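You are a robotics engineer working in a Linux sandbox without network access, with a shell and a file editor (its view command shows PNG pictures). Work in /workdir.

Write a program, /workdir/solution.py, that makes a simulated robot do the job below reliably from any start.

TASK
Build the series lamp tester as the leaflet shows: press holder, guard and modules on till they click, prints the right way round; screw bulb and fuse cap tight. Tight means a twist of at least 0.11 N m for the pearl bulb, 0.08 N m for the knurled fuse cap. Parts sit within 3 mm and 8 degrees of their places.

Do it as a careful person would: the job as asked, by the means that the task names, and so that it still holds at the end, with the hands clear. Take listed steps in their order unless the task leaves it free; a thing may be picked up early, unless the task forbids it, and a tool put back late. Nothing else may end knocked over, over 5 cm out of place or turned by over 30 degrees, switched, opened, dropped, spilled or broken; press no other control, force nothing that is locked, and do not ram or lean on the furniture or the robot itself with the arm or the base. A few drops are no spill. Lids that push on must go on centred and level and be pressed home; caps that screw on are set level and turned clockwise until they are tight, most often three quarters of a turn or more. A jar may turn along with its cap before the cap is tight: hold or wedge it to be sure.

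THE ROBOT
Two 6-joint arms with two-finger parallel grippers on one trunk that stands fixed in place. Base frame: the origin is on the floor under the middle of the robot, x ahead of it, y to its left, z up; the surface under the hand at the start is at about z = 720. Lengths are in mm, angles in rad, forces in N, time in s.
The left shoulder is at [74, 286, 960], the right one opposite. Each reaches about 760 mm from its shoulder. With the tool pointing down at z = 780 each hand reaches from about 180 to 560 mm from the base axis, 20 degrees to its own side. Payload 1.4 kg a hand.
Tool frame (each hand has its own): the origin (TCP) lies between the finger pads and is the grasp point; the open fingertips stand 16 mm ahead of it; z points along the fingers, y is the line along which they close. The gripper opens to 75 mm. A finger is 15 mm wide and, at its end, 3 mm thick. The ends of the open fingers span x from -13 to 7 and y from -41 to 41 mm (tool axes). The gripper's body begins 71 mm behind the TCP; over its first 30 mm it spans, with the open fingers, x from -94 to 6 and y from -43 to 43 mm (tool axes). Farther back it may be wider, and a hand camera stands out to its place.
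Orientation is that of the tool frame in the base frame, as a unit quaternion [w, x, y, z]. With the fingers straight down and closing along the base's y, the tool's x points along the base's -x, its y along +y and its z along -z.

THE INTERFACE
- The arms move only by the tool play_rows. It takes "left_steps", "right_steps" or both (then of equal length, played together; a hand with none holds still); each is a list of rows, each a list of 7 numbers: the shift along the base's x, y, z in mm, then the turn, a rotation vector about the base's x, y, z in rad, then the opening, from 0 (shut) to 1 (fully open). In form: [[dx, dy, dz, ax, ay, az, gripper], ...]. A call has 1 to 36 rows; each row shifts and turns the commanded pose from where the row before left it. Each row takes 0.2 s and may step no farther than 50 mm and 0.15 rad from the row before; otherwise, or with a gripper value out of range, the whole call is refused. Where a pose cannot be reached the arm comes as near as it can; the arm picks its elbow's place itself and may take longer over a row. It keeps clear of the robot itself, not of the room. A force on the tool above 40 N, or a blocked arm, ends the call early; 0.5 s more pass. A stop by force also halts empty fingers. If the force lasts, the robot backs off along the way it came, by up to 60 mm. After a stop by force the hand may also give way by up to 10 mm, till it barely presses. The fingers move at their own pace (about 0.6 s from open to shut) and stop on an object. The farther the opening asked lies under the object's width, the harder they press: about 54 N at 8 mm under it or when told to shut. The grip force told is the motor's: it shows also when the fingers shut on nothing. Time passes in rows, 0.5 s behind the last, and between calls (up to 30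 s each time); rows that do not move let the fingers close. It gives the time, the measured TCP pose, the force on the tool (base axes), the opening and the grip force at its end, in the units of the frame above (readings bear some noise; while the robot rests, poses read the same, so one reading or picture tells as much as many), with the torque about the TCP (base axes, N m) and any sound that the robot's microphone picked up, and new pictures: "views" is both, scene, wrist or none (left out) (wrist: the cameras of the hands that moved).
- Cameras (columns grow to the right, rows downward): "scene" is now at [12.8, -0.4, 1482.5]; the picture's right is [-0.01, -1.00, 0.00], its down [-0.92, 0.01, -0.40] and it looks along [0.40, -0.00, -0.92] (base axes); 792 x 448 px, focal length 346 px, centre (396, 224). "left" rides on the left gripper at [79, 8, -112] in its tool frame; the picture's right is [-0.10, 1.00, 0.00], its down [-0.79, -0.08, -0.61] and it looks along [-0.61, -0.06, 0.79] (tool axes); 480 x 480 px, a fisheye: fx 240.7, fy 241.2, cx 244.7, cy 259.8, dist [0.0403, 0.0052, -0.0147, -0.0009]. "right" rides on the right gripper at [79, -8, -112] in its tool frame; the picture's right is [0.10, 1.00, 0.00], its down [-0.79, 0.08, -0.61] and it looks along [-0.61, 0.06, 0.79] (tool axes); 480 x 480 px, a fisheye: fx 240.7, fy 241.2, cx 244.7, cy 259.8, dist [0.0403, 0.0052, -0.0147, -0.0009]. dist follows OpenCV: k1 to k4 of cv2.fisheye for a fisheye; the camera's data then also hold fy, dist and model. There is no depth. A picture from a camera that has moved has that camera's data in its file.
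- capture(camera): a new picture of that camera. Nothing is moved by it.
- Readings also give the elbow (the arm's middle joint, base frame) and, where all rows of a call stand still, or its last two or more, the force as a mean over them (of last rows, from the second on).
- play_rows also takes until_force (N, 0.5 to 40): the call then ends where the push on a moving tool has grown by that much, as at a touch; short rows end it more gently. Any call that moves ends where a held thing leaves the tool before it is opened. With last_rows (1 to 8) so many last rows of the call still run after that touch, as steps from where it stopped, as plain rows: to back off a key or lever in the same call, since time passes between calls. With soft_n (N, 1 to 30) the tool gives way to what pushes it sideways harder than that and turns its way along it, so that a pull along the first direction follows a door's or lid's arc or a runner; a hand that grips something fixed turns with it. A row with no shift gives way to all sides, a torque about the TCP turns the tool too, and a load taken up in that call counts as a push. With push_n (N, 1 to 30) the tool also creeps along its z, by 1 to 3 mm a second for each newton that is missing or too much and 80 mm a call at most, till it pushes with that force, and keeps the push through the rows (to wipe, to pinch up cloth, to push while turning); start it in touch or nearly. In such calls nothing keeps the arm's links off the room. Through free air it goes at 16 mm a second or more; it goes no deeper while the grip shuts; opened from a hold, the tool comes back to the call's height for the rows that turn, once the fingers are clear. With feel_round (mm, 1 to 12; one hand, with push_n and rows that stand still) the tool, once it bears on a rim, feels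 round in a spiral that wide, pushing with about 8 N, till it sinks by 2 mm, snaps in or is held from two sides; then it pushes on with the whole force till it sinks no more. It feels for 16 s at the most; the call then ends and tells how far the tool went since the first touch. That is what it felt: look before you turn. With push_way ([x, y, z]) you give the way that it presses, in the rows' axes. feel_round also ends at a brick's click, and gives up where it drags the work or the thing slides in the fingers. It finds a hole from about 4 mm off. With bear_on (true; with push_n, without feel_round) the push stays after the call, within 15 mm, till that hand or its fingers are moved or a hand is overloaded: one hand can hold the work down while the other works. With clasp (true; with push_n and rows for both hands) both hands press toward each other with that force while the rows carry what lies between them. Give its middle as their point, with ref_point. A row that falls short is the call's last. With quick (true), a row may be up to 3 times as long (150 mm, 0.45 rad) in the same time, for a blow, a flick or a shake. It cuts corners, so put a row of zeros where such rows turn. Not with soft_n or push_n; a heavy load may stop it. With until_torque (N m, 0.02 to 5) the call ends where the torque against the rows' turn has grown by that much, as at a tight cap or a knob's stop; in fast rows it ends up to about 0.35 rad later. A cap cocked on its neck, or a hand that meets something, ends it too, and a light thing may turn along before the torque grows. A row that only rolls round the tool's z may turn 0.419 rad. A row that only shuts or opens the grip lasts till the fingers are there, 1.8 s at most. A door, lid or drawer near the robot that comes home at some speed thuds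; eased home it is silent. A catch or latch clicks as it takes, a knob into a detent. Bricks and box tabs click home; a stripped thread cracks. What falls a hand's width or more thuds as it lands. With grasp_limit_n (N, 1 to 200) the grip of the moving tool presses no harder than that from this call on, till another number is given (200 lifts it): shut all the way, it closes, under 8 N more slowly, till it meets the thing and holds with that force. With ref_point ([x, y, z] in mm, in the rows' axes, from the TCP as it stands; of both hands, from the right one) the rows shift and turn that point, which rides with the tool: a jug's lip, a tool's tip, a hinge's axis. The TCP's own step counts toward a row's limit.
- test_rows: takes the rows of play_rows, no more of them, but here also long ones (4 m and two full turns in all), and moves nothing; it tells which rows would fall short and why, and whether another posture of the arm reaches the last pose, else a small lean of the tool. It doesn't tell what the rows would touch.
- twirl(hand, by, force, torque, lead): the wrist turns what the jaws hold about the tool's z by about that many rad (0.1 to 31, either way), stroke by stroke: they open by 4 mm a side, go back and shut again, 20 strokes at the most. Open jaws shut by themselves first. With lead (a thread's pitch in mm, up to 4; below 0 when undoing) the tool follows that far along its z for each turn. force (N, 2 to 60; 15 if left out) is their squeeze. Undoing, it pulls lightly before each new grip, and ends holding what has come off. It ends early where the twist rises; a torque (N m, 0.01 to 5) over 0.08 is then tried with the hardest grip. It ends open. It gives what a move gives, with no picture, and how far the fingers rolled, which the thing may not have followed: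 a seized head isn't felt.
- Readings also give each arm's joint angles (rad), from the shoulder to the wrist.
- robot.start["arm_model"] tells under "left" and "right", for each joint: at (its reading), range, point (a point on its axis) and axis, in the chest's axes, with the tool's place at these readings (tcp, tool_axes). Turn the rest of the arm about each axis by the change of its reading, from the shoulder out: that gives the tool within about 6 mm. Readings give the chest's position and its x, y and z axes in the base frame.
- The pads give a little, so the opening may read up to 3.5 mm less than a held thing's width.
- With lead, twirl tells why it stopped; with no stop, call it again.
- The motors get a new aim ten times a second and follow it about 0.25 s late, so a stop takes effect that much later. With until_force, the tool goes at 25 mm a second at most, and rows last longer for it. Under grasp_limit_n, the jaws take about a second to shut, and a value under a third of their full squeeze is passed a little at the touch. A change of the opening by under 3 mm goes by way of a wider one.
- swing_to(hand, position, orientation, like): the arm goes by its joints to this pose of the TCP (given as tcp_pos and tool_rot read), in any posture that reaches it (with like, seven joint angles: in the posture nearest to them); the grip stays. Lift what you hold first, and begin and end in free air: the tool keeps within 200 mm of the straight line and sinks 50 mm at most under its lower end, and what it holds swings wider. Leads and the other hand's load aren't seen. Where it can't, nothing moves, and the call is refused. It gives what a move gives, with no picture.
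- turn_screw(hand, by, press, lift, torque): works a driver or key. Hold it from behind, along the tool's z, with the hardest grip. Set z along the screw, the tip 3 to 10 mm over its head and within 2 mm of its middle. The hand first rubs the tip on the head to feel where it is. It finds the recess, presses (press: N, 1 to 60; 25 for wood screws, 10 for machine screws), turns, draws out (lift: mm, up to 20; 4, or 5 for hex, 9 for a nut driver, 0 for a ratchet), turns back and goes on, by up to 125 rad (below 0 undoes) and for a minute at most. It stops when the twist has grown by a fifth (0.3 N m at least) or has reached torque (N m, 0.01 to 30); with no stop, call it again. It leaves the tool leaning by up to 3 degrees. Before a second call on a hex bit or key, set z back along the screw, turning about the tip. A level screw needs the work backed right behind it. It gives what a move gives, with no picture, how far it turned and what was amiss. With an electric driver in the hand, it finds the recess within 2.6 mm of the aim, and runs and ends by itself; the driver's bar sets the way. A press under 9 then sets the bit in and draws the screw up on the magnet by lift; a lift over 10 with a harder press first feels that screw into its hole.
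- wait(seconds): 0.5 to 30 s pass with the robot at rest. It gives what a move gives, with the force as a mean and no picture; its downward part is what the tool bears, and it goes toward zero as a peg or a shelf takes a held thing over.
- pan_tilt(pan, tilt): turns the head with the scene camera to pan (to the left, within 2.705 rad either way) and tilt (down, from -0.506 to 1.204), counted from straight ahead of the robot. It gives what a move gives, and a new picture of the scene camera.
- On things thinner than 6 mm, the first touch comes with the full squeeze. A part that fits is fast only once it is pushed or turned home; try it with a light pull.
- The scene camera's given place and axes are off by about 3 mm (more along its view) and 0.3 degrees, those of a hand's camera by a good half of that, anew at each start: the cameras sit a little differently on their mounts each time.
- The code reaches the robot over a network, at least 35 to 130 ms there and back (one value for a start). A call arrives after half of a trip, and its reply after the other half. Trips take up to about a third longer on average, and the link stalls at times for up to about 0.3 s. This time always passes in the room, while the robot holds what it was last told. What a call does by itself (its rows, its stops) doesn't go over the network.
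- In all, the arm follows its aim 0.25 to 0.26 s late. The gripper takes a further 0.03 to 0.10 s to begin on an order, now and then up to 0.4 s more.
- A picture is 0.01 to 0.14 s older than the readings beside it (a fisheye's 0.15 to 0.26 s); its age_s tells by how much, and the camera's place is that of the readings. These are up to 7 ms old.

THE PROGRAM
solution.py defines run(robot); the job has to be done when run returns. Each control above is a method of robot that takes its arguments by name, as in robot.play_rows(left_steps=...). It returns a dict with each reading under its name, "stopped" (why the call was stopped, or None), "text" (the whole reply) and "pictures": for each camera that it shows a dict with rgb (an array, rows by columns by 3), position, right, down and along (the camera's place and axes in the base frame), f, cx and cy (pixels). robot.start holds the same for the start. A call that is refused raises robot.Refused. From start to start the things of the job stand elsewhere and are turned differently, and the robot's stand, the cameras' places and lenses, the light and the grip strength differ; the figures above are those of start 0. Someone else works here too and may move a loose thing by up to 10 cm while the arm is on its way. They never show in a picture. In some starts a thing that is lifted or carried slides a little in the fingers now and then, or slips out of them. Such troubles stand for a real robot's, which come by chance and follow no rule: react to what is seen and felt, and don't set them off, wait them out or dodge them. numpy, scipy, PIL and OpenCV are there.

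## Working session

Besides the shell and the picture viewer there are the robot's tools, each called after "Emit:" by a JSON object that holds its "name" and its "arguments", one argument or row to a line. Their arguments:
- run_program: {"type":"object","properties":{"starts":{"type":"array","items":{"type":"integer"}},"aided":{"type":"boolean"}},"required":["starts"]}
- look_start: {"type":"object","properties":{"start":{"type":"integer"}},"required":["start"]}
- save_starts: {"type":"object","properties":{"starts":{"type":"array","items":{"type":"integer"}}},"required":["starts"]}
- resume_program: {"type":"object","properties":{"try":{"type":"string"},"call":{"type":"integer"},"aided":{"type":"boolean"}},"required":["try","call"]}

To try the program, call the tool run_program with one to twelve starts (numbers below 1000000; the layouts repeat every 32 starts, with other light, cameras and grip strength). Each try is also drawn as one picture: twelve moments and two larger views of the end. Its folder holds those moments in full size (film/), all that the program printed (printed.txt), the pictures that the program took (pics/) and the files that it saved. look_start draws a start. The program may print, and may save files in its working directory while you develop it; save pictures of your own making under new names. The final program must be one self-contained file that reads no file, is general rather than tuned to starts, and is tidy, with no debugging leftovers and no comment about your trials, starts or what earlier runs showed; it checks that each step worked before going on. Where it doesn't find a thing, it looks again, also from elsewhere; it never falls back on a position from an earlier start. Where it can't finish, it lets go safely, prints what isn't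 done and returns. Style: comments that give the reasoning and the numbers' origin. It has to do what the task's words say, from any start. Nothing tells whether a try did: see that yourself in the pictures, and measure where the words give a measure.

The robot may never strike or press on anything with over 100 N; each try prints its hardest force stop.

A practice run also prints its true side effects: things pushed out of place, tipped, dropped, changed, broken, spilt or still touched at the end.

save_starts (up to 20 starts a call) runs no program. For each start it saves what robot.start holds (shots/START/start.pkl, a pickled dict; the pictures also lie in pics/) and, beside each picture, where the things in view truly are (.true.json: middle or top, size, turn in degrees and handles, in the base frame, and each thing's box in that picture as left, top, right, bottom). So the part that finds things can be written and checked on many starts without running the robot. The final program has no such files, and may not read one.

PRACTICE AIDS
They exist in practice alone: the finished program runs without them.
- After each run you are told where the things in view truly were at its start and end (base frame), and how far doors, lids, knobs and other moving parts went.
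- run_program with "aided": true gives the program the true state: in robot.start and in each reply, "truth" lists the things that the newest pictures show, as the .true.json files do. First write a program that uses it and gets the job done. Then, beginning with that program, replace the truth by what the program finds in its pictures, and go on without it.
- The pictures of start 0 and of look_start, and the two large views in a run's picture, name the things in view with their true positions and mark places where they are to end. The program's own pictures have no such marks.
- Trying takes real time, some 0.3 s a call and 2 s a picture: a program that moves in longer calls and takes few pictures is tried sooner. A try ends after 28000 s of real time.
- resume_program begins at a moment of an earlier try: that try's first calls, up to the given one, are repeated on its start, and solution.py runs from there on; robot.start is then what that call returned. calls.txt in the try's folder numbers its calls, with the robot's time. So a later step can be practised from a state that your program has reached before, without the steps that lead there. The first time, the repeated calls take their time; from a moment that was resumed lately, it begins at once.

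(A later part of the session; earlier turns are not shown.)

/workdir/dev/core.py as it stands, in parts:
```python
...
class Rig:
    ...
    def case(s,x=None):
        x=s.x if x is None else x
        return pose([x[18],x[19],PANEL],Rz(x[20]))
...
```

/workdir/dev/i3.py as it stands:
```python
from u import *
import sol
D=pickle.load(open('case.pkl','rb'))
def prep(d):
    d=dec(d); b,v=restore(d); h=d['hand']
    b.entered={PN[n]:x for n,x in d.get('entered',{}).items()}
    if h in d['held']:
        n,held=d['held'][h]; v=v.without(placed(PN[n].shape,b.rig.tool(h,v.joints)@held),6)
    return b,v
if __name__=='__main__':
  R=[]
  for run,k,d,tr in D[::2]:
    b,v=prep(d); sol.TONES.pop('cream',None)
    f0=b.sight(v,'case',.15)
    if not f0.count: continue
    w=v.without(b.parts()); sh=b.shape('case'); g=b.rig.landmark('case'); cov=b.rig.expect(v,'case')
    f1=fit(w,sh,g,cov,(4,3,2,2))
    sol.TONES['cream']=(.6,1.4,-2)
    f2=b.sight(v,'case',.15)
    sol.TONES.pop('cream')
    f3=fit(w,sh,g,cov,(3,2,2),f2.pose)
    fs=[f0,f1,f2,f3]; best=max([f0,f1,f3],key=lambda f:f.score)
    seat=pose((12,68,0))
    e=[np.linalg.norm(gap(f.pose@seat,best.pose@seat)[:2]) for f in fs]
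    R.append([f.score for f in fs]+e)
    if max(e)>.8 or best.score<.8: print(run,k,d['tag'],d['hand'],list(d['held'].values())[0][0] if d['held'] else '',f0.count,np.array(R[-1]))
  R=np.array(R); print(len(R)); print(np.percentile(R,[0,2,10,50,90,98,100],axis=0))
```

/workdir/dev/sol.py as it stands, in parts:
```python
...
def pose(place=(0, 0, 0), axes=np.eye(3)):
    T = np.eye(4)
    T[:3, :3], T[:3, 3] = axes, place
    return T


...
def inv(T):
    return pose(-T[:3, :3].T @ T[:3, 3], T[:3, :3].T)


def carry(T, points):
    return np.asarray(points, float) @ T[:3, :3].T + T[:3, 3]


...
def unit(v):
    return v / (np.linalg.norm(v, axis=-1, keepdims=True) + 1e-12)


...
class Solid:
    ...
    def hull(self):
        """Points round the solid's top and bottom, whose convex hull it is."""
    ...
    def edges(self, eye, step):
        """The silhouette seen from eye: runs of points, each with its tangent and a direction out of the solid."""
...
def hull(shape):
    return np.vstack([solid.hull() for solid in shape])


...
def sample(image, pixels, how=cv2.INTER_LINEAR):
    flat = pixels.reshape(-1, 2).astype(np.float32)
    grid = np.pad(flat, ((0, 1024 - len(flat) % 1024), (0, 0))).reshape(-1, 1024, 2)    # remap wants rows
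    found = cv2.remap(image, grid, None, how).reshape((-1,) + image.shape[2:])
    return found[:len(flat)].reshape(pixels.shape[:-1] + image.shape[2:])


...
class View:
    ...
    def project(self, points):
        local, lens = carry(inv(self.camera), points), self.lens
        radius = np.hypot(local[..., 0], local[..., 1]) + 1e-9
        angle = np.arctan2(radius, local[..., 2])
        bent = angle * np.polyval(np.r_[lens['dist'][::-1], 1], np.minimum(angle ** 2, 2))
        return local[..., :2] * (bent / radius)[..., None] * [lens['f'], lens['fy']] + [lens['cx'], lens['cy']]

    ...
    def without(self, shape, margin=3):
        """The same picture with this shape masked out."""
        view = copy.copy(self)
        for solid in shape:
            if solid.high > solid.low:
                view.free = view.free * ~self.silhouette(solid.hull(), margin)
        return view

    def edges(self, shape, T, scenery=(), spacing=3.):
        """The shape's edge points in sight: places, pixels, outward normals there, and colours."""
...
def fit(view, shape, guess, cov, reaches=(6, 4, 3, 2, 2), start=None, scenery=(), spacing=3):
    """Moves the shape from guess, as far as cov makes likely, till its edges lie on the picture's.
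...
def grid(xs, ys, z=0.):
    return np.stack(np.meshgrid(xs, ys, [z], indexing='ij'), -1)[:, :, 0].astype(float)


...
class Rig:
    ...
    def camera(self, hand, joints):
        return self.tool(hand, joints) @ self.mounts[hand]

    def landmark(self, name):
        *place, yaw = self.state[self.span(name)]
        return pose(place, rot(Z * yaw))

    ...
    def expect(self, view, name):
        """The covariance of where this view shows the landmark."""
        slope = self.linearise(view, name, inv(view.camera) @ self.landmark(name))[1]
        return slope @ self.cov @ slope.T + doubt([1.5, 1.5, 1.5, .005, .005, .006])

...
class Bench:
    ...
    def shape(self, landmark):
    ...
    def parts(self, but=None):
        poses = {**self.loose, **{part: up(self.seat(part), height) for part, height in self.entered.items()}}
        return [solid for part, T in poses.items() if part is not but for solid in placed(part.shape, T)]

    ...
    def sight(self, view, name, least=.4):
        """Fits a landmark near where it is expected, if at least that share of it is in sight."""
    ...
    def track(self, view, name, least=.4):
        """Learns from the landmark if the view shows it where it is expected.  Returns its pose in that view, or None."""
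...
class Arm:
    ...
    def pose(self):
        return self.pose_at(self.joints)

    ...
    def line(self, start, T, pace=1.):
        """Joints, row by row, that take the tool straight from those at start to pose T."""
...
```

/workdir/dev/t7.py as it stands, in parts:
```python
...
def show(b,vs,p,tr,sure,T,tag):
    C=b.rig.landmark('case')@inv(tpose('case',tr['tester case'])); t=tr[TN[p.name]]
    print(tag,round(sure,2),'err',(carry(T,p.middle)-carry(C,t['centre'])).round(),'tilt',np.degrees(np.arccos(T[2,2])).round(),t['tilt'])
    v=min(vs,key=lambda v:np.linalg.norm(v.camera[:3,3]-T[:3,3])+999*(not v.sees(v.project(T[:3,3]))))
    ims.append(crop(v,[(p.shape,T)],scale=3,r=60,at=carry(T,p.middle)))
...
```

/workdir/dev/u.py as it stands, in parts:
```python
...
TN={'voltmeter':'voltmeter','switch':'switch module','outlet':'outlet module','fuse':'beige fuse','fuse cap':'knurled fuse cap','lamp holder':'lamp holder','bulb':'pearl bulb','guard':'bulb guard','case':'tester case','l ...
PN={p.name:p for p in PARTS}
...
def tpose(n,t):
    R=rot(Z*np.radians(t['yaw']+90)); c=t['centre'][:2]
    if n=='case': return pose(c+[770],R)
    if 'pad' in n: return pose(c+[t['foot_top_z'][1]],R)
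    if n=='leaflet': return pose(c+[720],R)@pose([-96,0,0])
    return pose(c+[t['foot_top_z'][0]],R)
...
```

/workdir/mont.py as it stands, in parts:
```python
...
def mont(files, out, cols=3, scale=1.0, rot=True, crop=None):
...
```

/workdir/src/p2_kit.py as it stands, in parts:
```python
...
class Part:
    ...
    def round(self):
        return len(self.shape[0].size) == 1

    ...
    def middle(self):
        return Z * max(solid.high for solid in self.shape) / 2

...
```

View /workdir/v/a.png

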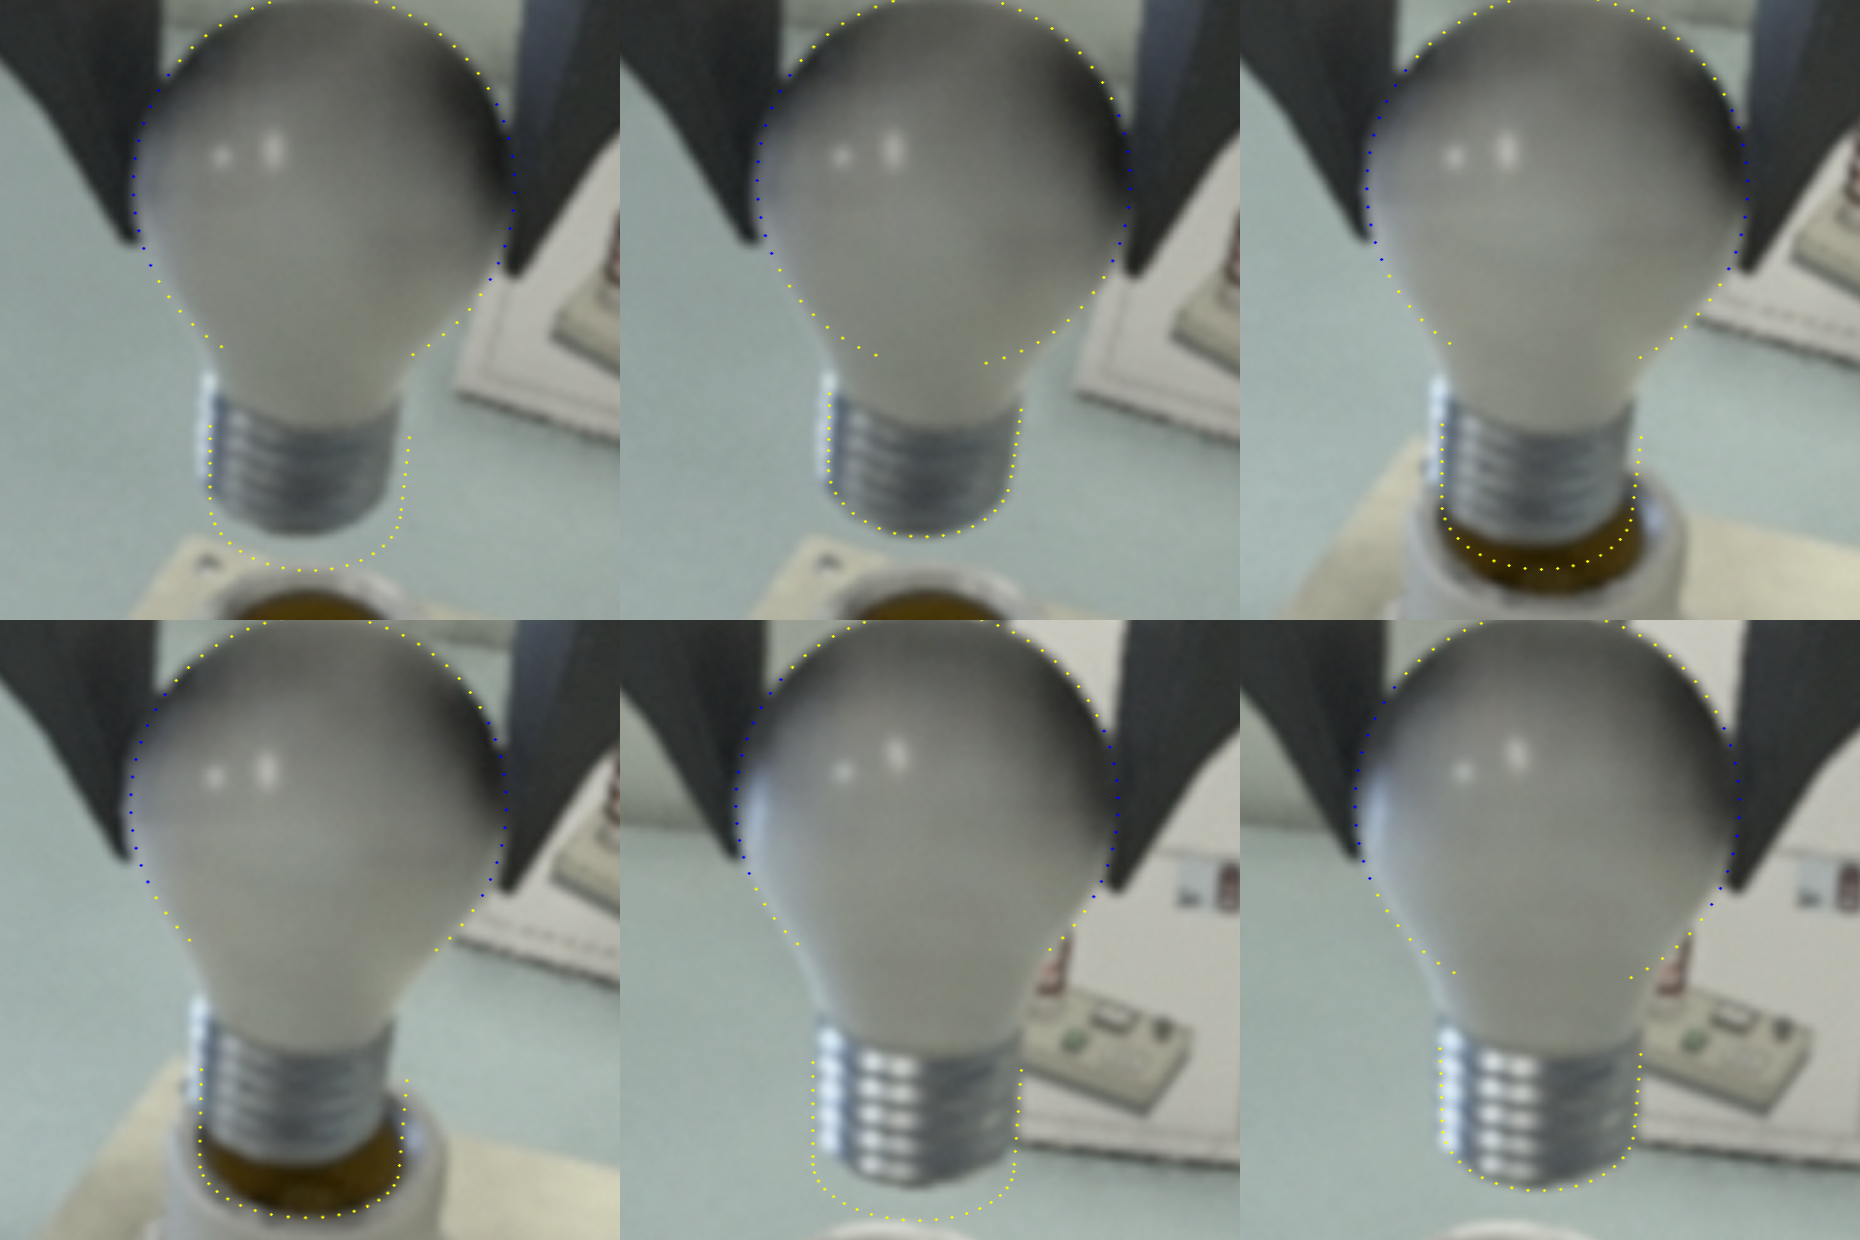

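```bash
cd /workdir/dev; export OPENBLAS_NUM_THREADS=1; for s in 96 105 107 109 110 111 123; do echo "== $s"; sed -n '/the lamp holder is fitted/,/stroke/p' ../runs/020_start$s/dbg.txt | grep -E "at bulb|width|in hand|offset" | head -6| cut -c1-170; done; python3 - <<'E'
from i3 import *
seen=set()
for run,k,d,tr in D:
    if run not in seen and 'pearl bulb' in tr: seen.add(run); print(run,tr['pearl bulb'])
E
cat bun.py | head -60
```

```text
== 96
260 t636 at bulb 0.76/134 moved [-2.   0.3 -1.5] [ 0.1  1.1 -0. ] arm off [ 1.1 -0.3  2.9] [-0.2 -0.8  0.1] | err [-1.2  1.3 -1.4] yaw -85 tilt 1/0
262 t641 width  left 42.9 tilt 18 
265 t649 in hand  0.65/102 [ 1.8 -1.   0.4] [-0.1 -1.4  0. ] 
265 t649 offset bulb [ 3.5  2.5 50.3] [ 0.1 -1.3  0.3] | true [ 3.  2. 50.] yaw 130 tilt 0
271 t664 in hand  0.66/101 [ 1.9 -1.2  0.5] [-1.3 -2.3  0. ] 
271 t664 offset bulb [ 1.5 -0.1 28.5] [-1.1 -2.3  0.1] | true [ 0.  1. 27.] yaw 130 tilt 1
== 105
318 t769 at bulb 0.75/134 moved [-1.1 -1.6 -0.8] [-0.9  0.7  0.1] arm off [-0.4 -0.1  2.2] [ 0.5 -0.9 -0. ] | err [-2.  -0.1 -1.1] yaw -169 tilt 2/0
321 t778 width  right 43.1 tilt 29 
325 t786 in hand  0.83/69 [ 7.8  2.8 -0.8] [ 2.9 -5.   0.2] 
325 t786 offset bulb [ 5.5  5.4 50.6] [ 3.3 -5.3  0.3] | true [-1.  3. 50.] yaw -146 tilt 3
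346 t848 in hand  0.73/101 [ 0.3 -0.2  0.1] [-0.3 -1.   0. ] 
356 t866 at bulb 0.71/134 moved [-0.5 -2.1 -2.3] [-1.1  0.7  0.1] arm off [-1.8  0.1  0.4] [ 0.8 -0.3 -0. ] | err [-0.5 -1.9 -1.3] yaw -168 tilt 3/0
== 107
351 t861 at bulb 0.77/124 moved [ 0.3  0.5 -2.1] [-0.1  0.2  0. ] arm off [-1.2 -0.2  3.8] [ 0.6  0.1 -0.1] | err [-0.1 -5.2 -3.5] yaw 77 tilt 0/0
354 t869 width  left 42.7 tilt 30 
357 t877 in hand  0.65/101 [-0.1 -0.1 -0.2] [ 0.5  0.  -0. ] 
357 t877 offset bulb [-0.   2.1 50.7] [0.3 0.1 0.3] | true [ 1.  1. 51.] yaw 179 tilt 1
359 t880 in hand  0.69/101 [0.  0.1 0.1] [ 0. -0. -0.] 
359 t880 offset bulb [-0.  -0.1 25.7] [ 0. -0.  0.] | true [ 1. -1. 27.] yaw 178 tilt 1
== 109
382 t981 at bulb 0.79/85 moved [-5.6  0.3  2. ] [ 0.  -0.5 -0. ] arm off [ 3.6 -1.1 -0.7] [ 0.   0.7 -0.3] | err [-0.2  1.7 -1.2] yaw 84 tilt 2/0
384 t986 width  right 42.7 tilt 43 
387 t992 in hand  0.67/95 [ 0.5 -0.3  0.9] [ 0.2 -0.5 -0. ] 
387 t992 offset bulb [ 2.7 -1.3 49.5] [ 0.5 -0.3 -0.2] | true [ 2. -2. 49.] yaw -85 tilt 2
393 t1007 in hand  0.71/95 [0. 0. 0.] [ 0.   0.1 -0. ] 
393 t1007 offset bulb [-1.5  1.  26.4] [-0.2  0.2  0.1] | true [-2.  1. 26.] yaw -84 tilt 2
== 110
340 t814 at bulb 0.82/113 moved [ 2.5 -0.8 -4. ] [ 0.2 -2.1 -0. ] arm off [-0.2 -0.5  6.1] [-0.8  2.1  0.2] | err [ 1.9 -0.6 -1.3] yaw 110 tilt 2/0
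344 t822 width  left 42.5 tilt 2 
347 t830 in hand  0.84/81 [0.3 0.6 0.2] [ 0.4 -0.1 -0. ] 
347 t830 offset bulb [ 1.8  3.5 50.5] [0.5 0.  0.4] | true [ 2.  3. 49.] yaw -50 tilt 2
351 t838 in hand  0.79/81 [0.2 0.2 0.2] [ 0.5 -0.3  0. ] 
351 t838 offset bulb [-1.3 -0.4 26.9] [ 0.5 -0.4 -0.2] | true [-1. -1. 26.] yaw -50 tilt 3
== 111
567 t1369 at bulb 0.68/133 moved [ 1.2  0.7 -2.7] [0.2 0.1 0. ] arm off [-1.  -0.1  6.3] [ 0.2 -0.3 -0.1] | err [-0.2 -5.6 -4.2] yaw -102 tilt 1/0
571 t1380 width  left 43.2 tilt 37 
574 t1387 in hand  0.60/96 [-1.8 -1.2  0.2] [-1.4  1.8  0. ] 
574 t1387 offset bulb [-1.2  2.2 49.7] [-1.4  1.8  0.6] | true [ 1.  4. 50.] yaw 12 tilt 1
579 t1398 in hand  0.61/96 [-0.1 -0.2  0.1] [-0.5  0.2  0. ] 
579 t1398 offset bulb [-0.9 -0.9 24.6] [-0.5  0.5 -0.4] | true [ 0.  0. 24.] yaw 12 tilt 3
== 123
339 t838 at bulb 0.72/128 moved [0.4 0.5 1.6] [ 0.3 -0.   0. ] arm off [2.6 1.3 4.3] [ 0.1 -1.   0.1] | err [ 5.4  3.5 -0.9] yaw -153 tilt 1/0
344 t852 width  right 42.6 tilt 43 
347 t858 in hand  0.80/93 [-0.4 -0.3 -0.2] [ 0.2 -0.1  0. ] 
347 t858 offset bulb [ 1.3 -3.4 48.4] [ 0.4 -0.2 -0. ] | true [-4. -7. 49.] yaw 153 tilt 2
352 t870 in hand  0.83/93 [-0.4 -0.3  0.1] [ 0.4  0.  -0. ] 
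352 t870 offset bulb [-1.1  1.4 26.9] [0.5 0.  0.2] | true [-6. -2. 27.] yaw 153 tilt 2
019_start68 {'name': 'pearl bulb', 'centre': [312.0, 295.0, 757.0], 'size': [44.0, 44.0, 74.0], 'yaw': -99.0, 'tilt': 0, 'foot_top_z': [720.0, 794.0]}
019_start69 {'name': 'pearl bulb', 'centre': [574.0, 77.0, 757.0], 'size': [44.0, 44.0, 74.0], 'yaw': 100.0, 'tilt': 0, 'foot_top_z': [720.0, 794.0]}
019_start70 {'name': 'pearl bulb', 'centre': [399.0, 236.0, 757.0], 'size': [44.0, 44.0, 74.0], 'yaw': -93.0, 'tilt': 0, 'foot_top_z': [720.0, 794.0]}
019_start75 {'name': 'pearl bulb', 'centre': [424.0, 352.0, 757.0], 'size': [44.0, 44.0, 74.0], 'yaw': -167.0, 'tilt': 0, 'foot_top_z': [720.0, 794.0]}
019_start85 {'name': 'pearl bulb', 'centre': [453.0, 274.0, 757.0], 'size': [44.0, 44.0, 74.0], 'yaw': -115.0, 'tilt': 0, 'foot_top_z': [720.0, 794.0]}
020_start105 {'name': 'pearl bulb', 'centre': [382.0, -142.0, 757.0], 'size': [44.0, 44.0, 74.0], 'yaw': 79.0, 'tilt': 0, 'foot_top_z': [720.0, 794.0]}
020_start107 {'name': 'pearl bulb', 'centre': [424.0, 352.0, 757.0], 'size': [44.0, 44.0, 74.0], 'yaw': -167.0, 'tilt': 0, 'foot_top_z': [720.0, 794.0]}
020_start109 {'name': 'pearl bulb', 'centre': [645.0, -47.0, 757.0], 'size': [44.0, 44.0, 74.0], 'yaw': -175.0, 'tilt': 0, 'foot_top_z': [720.0, 794.0]}
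020_start110 {'name': 'pearl bulb', 'centre': [340.0, 210.0, 757.0], 'size': [44.0, 44.0, 74.0], 'yaw': 160.0, 'tilt': 0, 'foot_top_z': [720.0, 794.0]}
020_start111 {'name': 'pearl bulb', 'centre': [428.0, 290.0, 757.0], 'size': [44.0, 44.0, 74.0], 'yaw': 12.0, 'tilt': 0, 'foot_top_z': [720.0, 794.0]}
020_start115 {'name': 'pearl bulb', 'centre': [436.0, 284.0, 757.0], 'size': [44.0, 44.0, 74.0], 'yaw': -120.0, 'tilt': 0, 'foot_top_z': [720.0, 794.0]}
020_start123 {'name': 'pearl bulb', 'centre': [645.0, -11.0, 757.0], 'size': [44.0, 44.0, 74.0], 'yaw': 63.0, 'tilt': 0, 'foot_top_z': [720.0, 794.0]}
020_start96 {'name': 'pearl bulb', 'centre': [459.0, 196.0, 757.0], 'size': [44.0, 44.0, 74.0], 'yaw': -4.0, 'tilt': 0, 'foot_top_z': [720.0, 794.0]}
"bundle fit of part models"
from ds import *
from scipy.spatial import cKDTree
cv2.setNumThreads(1)
M={
'voltmeter':(lambda p:[Solid((p['bx'],p['by']),p['b0'],22,'dark','bs'),Solid((p['fx'],p['fy']),p['f0'],p['f1'],'dark',bevel=abs(p['bev'])),mark((p['px'],p['py']),(p['ox'],0,p['pz']),'print')],
   dict(bx=(30,.3),by=(44,.3),b0=(0,.2),fx=(36,.4),fy=(50,.4),f0=(22,.3),f1=(33,1),bev=(.6,.5),px=(25,2),py=(45.6,2),ox=(1.9,2),pz=(33.5,1))),
'switch':(lambda p:[Solid((p['bx'],p['by']),p['b0'],22,'dark','bs'),Solid((p['fx'],p['fy']),p['f0'],p['f1'],'dark',bevel=abs(p['bev'])),mark((p['px'],p['py']),(p['ox'],0,p['pz']),'green',(0,p['t']/100,0))],
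   dict(bx=(27,.3),by=(21,.3),b0=(0,.2),fx=(32,.4),fy=(26,.4),f0=(22,.3),f1=(30.4,1),bev=(.6,.5),px=(21.7,2),py=(16.3,2),ox=(0,1),pz=(33,1),t=(-10,15))),
'outlet':(lambda p:[Solid((p['bx'],p['by']),p['b0'],22,'dark','bs'),Solid((p['fx'],p['fy']),p['f0'],p['f1'],'white',bevel=abs(p['bev']))]+[mark((p['px'],p['py']),(0,s*p['oy'],p['pz']),'dark') for s in(-1,1)],
   dict(bx=(23,.3),by=(44,.3),b0=(0,.2),fx=(29,.4),fy=(50,.4),f0=(22,.3),f1=(30.4,1),bev=(.6,.5),px=(6.3,2),py=(7.1,2),oy=(8.3,1),pz=(30.6,1))),
'fuse':(lambda p:[Solid((p['d'],),p['b0'],p['b1'],'beige'),Solid((p['c'],),p['b1'],32,'ferrule','b'),Solid((p['c'],),0,p['b0'],'ferrule','t'),Solid((p['c'],),p['b1'],p['h'],'metal','ts')],dict(d=(6,.4),b0=(6,2),b1=(26,2),c=(6.2,.4),h=(32,.7))),
'fuse cap':(lambda p:[Solid((p['bd'],),p['b0'],p['f0'],'dark','bs'),Solid((p['d'],),p['f0'],p['h'],'dark',bevel=abs(p['bev']))],dict(bd=(16.4,1),b0=(0,.2),f0=(5.1,1),d=(21.8,.5),h=(21.7,.5),bev=(1.5,1))),
'lamp holder':(lambda p:[Solid((p['bd'],),p['b0'],18,'white','bs'),Solid((p['fd'],),p['f0'],p['f1'],'white',bevel=abs(p['fb'])),Solid((p['md'],),23.4,p['m1'],'white','ts',bevel=abs(p['mb'])),Solid((p['td'],),28,p['t1'],'white','ts',bevel=abs(p['tb'])),mark((p['kd'],),(0,0,p['kz']),'brass')],
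   dict(bd=(34,.3),b0=(0,.2),fd=(58,.5),f0=(18,.3),f1=(24,1),fb=(1,1),md=(49,2),m1=(31,2),mb=(1,1),td=(40,.5),t1=(58,.4),tb=(1,1),kd=(27.7,1),kz=(58,1))),
'bulb':(lambda p:[Solid((p['bd'],),p['b0'],p['b1'],'metal','bs'),Solid((10,),0,1.7,'metal',''),Solid((33,),27,40,'white',''),Solid((p['d'],),p['c']-p['d']/2,p['c']+p['d']/2,'white','ball')],
   dict(bd=(26.5,1),b0=(1.7,2),b1=(20,.1),d=(44,.4),c=(52,.5))),
'guard':(lambda p:[Solid((p['d0'],),p['b0'],p['b1'],'red','bs'),Solid((p['d1'],),p['m0'],p['m1'],'red','bs'),Solid((p['d2'],),p['t0'],p['t1'],'red'),mark((p['kd'],),(0,0,p['kz']),'red')],
   dict(d0=(54.4,.4),b0=(0,.2),b1=(10,.1),d1=(54.4,.4),m0=(42.9,2),m1=(51,.1),d2=(54.4,.4),t0=(75.8,2),t1=(88.7,2),kd=(15.7,1),kz=(101,.5)))}
def offs(v,shape,T,sc,meas,nor):
    _,px,n,_=v.edges(shape,T,(),1.2)
    d,i=cKDTree(np.c_[px,8*n]).query(np.c_[meas,8*nor])
    return np.sum((meas-px[i])*n[i],1),d
def one(a):
    name,p,k,T,reach=a; s=SS[k]; v=wake(s); f,pri=M[name]; shape=f(p)
    sg=[.6,.6,.6,.004,.004,.015] if s['exact'] else [3,3,2,.01,.01,.03]
    if s['tag'] not in('survey','approach','stand','fetch') : sg=np.maximum(sg,[0,0,0,.012,.012,0])
    cov=doubt(sg)
    F=fit(v,shape,s['T'],doubt(np.maximum(sg,[2,2,2,0,0,0])),(6,4,3) ,T,s['scenery'],2) if reach>2 else Fit(T)
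    F=fit(v,shape,s['T'],cov,(3,2,2),F.pose,s['scenery'],2); T=F.pose
    if F.score<.45 or F.count<20: return T,F.score,None
    found=v.edges(shape,T,s['scenery'],2); pts,px,n,col=(x[v.sees(found[1])] for x in found)
    o,st=v.nearest_edges(px,n,np.array([TONES.get(c,(0,0,0)) for c in col]),reach)
    meas=px+n*o[:,None]; r0,d0=offs(v,shape,T,s['scenery'],px,n)
    Jp=[]
    for key in pri:
        r,d=offs(v,f({**p,key:p[key]+.1}),T,s['scenery'],px,n); Jp.append(np.where(abs(r-r0)<.6,-(r-r0)/.1,0))
    slope=np.stack([np.sum((v.project(pts+.1*ax)-px)*n,1)/.1 for ax in(X,Y,Z)],1)
    J=np.c_[np.array(Jp).T,slope,np.cross(pts-T[:3,3],slope),(col=='print')*1.-(col=='dark')]
    w=np.clip(st/10,0,1)*(st>2)/(1+(o/(reach*.35))**2)**2/.7**2*min(1,100/len(o))
    H=J.T@(J*w[:,None]); g=J.T@(w*o); m=len(pri); P=np.zeros((7,7)); P[:6,:6]=np.linalg.inv(cov); P[6,6]=.3**-2
    H[m:,m:]+=P; g[m:]-=P@np.r_[gap(T,s['T']),0]
    K=H[:m,m:]@np.linalg.inv(H[m:,m:])
    return T,F.score,(H[:m,:m]-K@H[m:,:m],g[:m]-K@g[m:])
if __name__=='__main__':
    from multiprocessing import Pool
    SS=dataset(); pool=Pool(2)
    for name in sys.argv[1:]:
        f,pri=M[name]; p={k:v[0] for k,v in pri.items()}; ks=[k for k,s in enumerate(SS) if s['part']==name]; Ts=[SS[k]['T'] for k in ks]
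        for reach in(4,3,3,2,2,2):
            R=pool.map(one,[(name,p,k,T,reach) for k,T in zip(ks,Ts)]); Ts=[r[0] for r in R]; G=[r[2] for r in R if r[2]]
            P=np.diag([v[1]**-2 for v in pri.values()]); H=sum(g[0] for g in G)+P; g=sum(g[1] for g in G)-P@[p[k]-pri[k][0] for k in pri]
            st=np.linalg.solve(H,g); p={k:p[k]+d for k,d in zip(pri,st)}
            print(name,len(G),len(ks),'score',np.median([r[1] for r in R]).round(3),'step',abs(st).max().round(2),flush=True)
        print({k:f'{p[k]:.2f}±{s:.2f}' for k,s in zip(pri,np.sqrt(np.diag(np.linalg.inv(H))))})
        pickle.dump((p,ks,Ts,[r[1] for r in R]),open(f'bun_{name}.pkl','wb'))
```

```bash
cd /workdir/dev; export OPENBLAS_NUM_THREADS=1; cat > i7.py <<'E'
from i3 import *
ims=[]
want=[('020_start109',387),('020_start123',347),('020_start111',574),('020_start105',325),('020_start107',357),('020_start96',265)]
for run,k,d,tr in D:
    if (run,k) not in want: continue
    b,v=prep(d); case=b.track(v,'case',.15)
    if case is None: case=b.sight(v,'case',.15).pose
    t=tr['pearl bulb']; c=carry(case@inv(tpose('case',tr['tester case'])),t['centre']); foot=c-37*Z
    toward=unit((v.camera[:3,3]-foot)*[1,1,0]); side=np.cross(Z,toward)
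    el=np.degrees(np.arcsin(unit(v.camera[:3,3]-foot)[2])); print(run,k,t['tilt'],'elev',el,np.linalg.norm(v.camera[:3,3]-foot))
    g=grid(np.arange(90,-15,-.125),np.arange(-32,32,.125))
    P=foot+g[...,:1]*Z+g[...,1:2]*side
    im=sample((255*(v.lens['rgb'][...,::-1]/255.)**.8).astype(np.uint8),v.project(P),cv2.INTER_CUBIC).copy()
    for z in range(-10,90,10): cv2.line(im,(0,(90-z)*8),(20 if z else 90,(90-z)*8),(0,0,255)); cv2.putText(im,str(z),(0,(90-z)*8),0,.5,(0,0,255))
    for q in v.edges(PN['bulb'].shape,pose(foot),(),1.5)[0]:
        r=unit(q-v.camera[:3,3]); s=(foot-v.camera[:3,3])@toward/(r@toward); w=v.camera[:3,3]+s*r-foot
        cv2.circle(im,(int((w@side+32)*8),int((90-w[2])*8)),1,(0,255,255),-1)
    ims.append(im[::-1,::-1])
mont(ims,'/workdir/v/a.png',3)
E
timeout 550 python3 i7.py
```

```text
020_start105 325 3 elev 41.930149084558074 172.32190942784283
020_start107 357 1 elev 41.69298383897331 173.99112779904078
020_start109 387 2 elev 31.75396104662648 166.73278568434253
020_start111 574 1 elev 37.40208049421999 171.11091438701152
020_start123 347 2 elev 34.06678473850912 158.72454836483635
020_start96 265 0 elev 51.33378473016536 182.98111183621455
```

View /workdir/v/a.png

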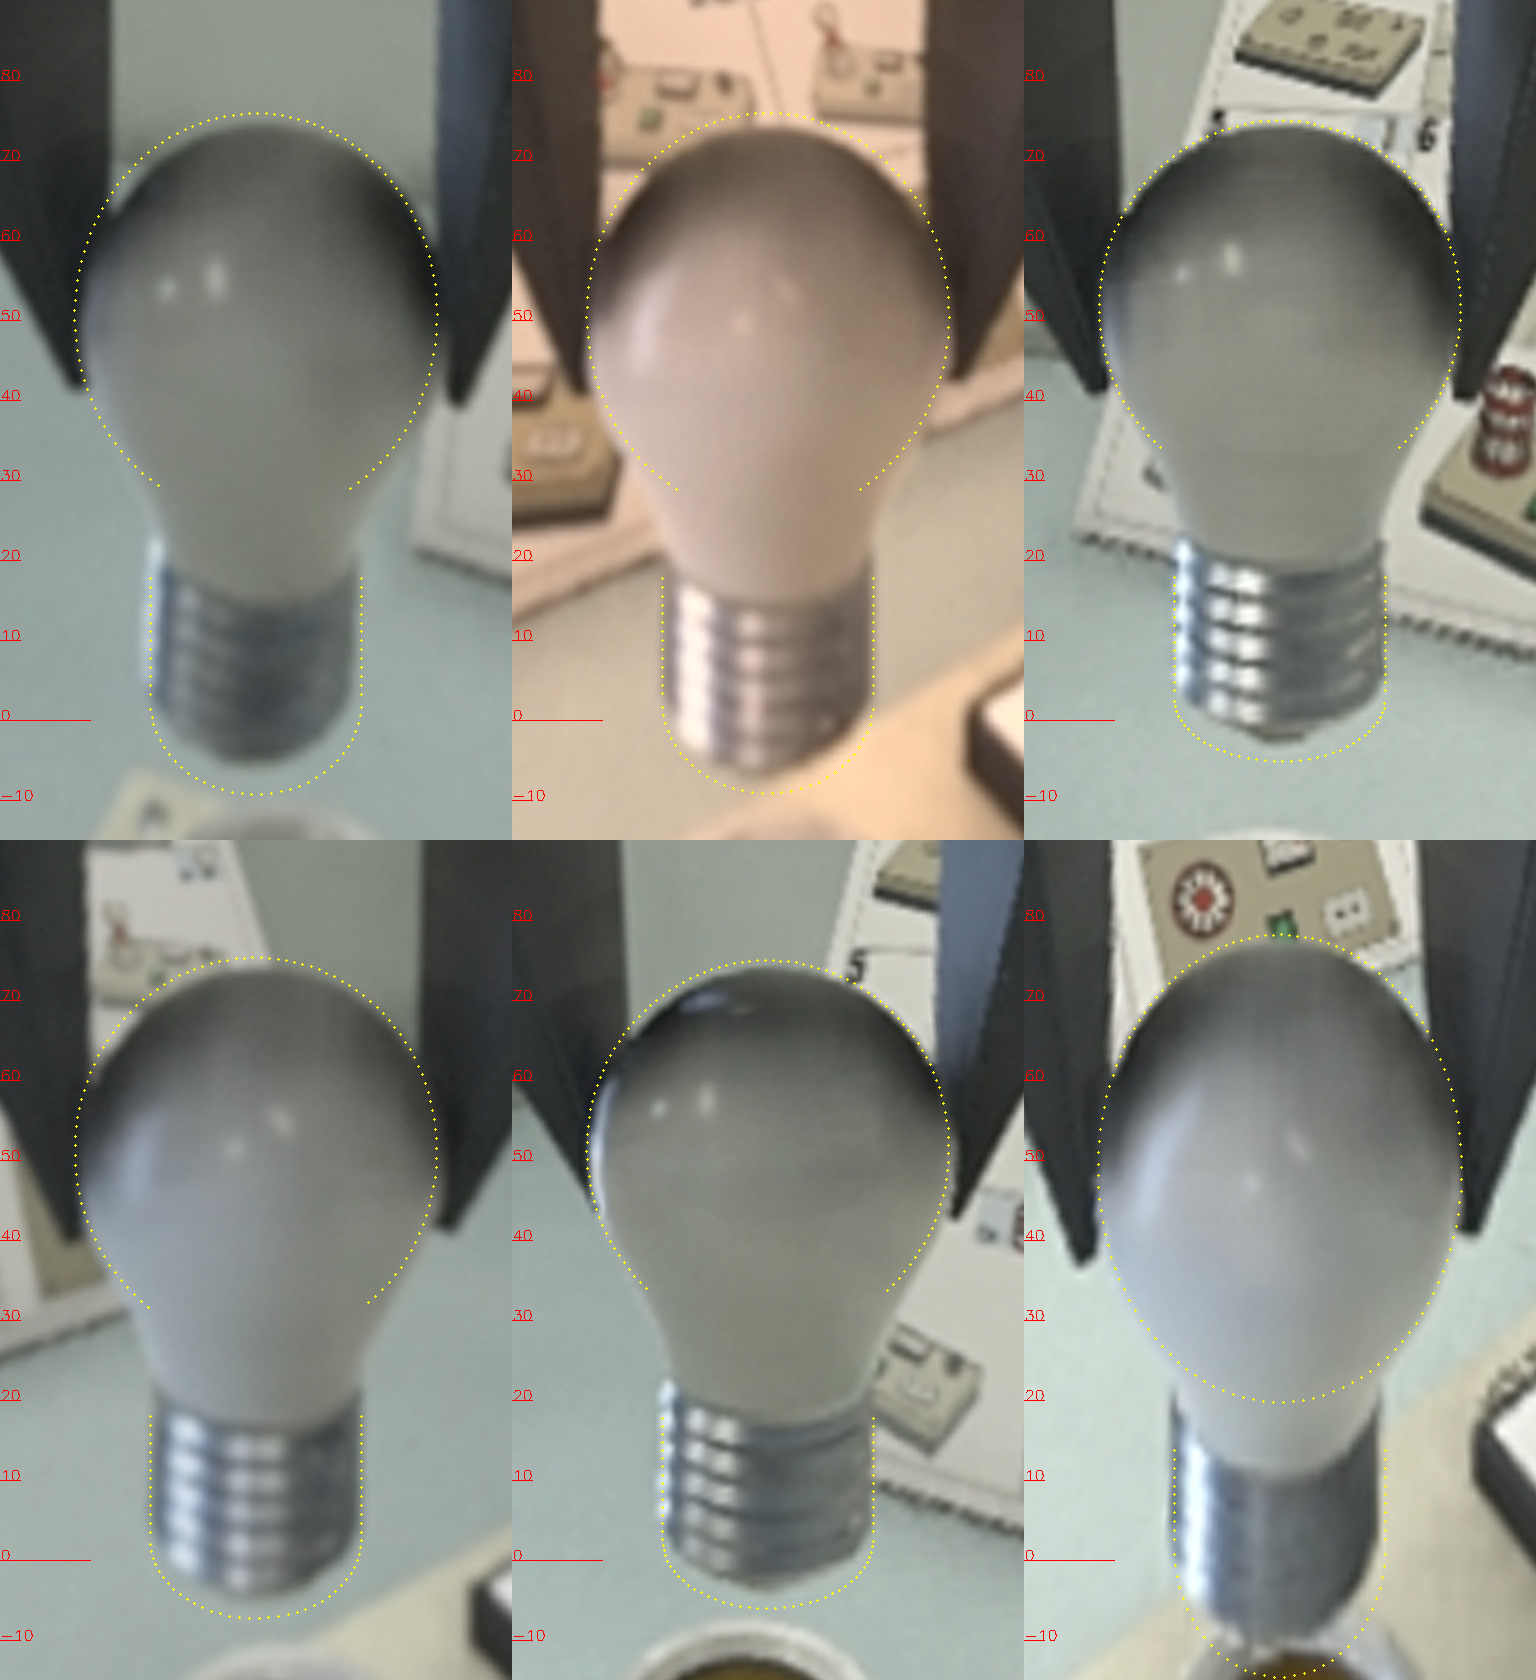

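```bash
cd /workdir/dev; export OPENBLAS_NUM_THREADS=1; cat > i8.py <<'E'
from i3 import *
ims=[]; n=sys.argv[1]; p=PN[n]; H=2*p.middle[2]; W=np.ptp(hull(p.shape)[:,0])/2+8; s=round(400/(2*W)); seen=set()
for run,k,d,tr in D:
    if run in seen or not run.startswith('020') or d['tag']!='insert' or d['held'].get(d['hand'],[0])[0]!=n: continue
    seen.add(run)
    b,v=prep(d); sh=b.shape('case'); f=b.sight(v,'case',.15); w=v.without(b.parts()); g=b.rig.landmark('case'); cov=b.rig.expect(v,'case')
    case=max([f]+[fit(w,sh,g,cov,(3,2,2),pose(4*a)@f.pose) for a in (X,Y,-X,-Y)],key=lambda f:f.score).pose
    t=tr[TN[n]]; c=carry(case@inv(tpose('case',tr['tester case'])),t['centre']); foot=c-t['size'][2]/2*Z
    toward=unit((v.camera[:3,3]-foot)*[1,1,0]); side=np.cross(Z,toward)
    el=np.degrees(np.arcsin(unit(v.camera[:3,3]-foot)[2])); print(run,k,t['tilt'],t['size'],'elev',el)
    top=H+W*.9; g=grid(np.arange(top,-W*1.1,-1/s),np.arange(-W,W,1/s))
    P=foot+g[...,:1]*Z+g[...,1:2]*side
    im=sample((255*(v.lens['rgb'][...,::-1]/255.)**.7).astype(np.uint8),v.project(P),cv2.INTER_CUBIC).copy()
    for q in v.edges(p.shape,pose(foot),(),2)[0]:
        r=unit(q-v.camera[:3,3]); a=(foot-v.camera[:3,3])@toward/(r@toward); w=v.camera[:3,3]+a*r-foot
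        cv2.circle(im,(int((w@side+W)*s),int((top-w[2])*s)),1,(0,255,255),-1)
    ims.append(im[::-1,::-1])
mont(ims,sys.argv[2],4)
E
timeout 550 python3 i8.py 'lamp holder' /workdir/v/a.png;  timeout 550 python3 i8.py 'fuse cap' /workdir/v/b.png; timeout 550 python3 i8.py 'guard' /workdir/v/c.png
```

```text
020_start105 295 2 [58.0, 58.0, 58.0] elev 37.888828441793066
020_start107 283 1 [58.0, 58.0, 58.0] elev 46.584592067397395
020_start109 271 1 [58.0, 58.0, 58.0] elev 46.836188478996135
020_start110 319 1 [58.0, 58.0, 58.0] elev 64.70791740142519
020_start111 275 1 [58.0, 58.0, 58.0] elev 41.69785196717277
020_start123 256 2 [58.0, 58.0, 58.0] elev 42.363514022219626
020_start96 233 2 [58.0, 58.0, 58.0] elev 50.41071647091879
020_start105 193 0 [22.0, 22.0, 22.0] elev 33.044810745915534
020_start107 176 0 [22.0, 22.0, 22.0] elev 32.823647420427655
020_start109 165 1 [22.0, 22.0, 22.0] elev 59.83163820861093
020_start110 176 0 [22.0, 22.0, 22.0] elev 32.31775207488364
020_start111 149 1 [22.0, 22.0, 22.0] elev 37.79868142564416
020_start115 155 1 [22.0, 22.0, 22.0] elev 37.84139563144546
020_start123 153 0 [22.0, 22.0, 22.0] elev 28.216081560231526
020_start96 160 0 [22.0, 22.0, 22.0] elev 43.01428738554625
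020_start105 543 1 [56.0, 53.0, 101.0] elev 33.53083191507465
020_start107 428 2 [56.0, 53.0, 101.0] elev 45.05819440109386
020_start109 463 1 [56.0, 53.0, 101.0] elev 44.83300862296078
020_start110 411 1 [56.0, 53.0, 101.0] elev 57.12443982843328
020_start111 644 1 [56.0, 53.0, 101.0] elev 41.54960177818521
020_start123 422 2 [56.0, 53.0, 101.0] elev 44.106270825175315
020_start96 334 2 [56.0, 53.0, 101.0] elev 52.704822305312184
```

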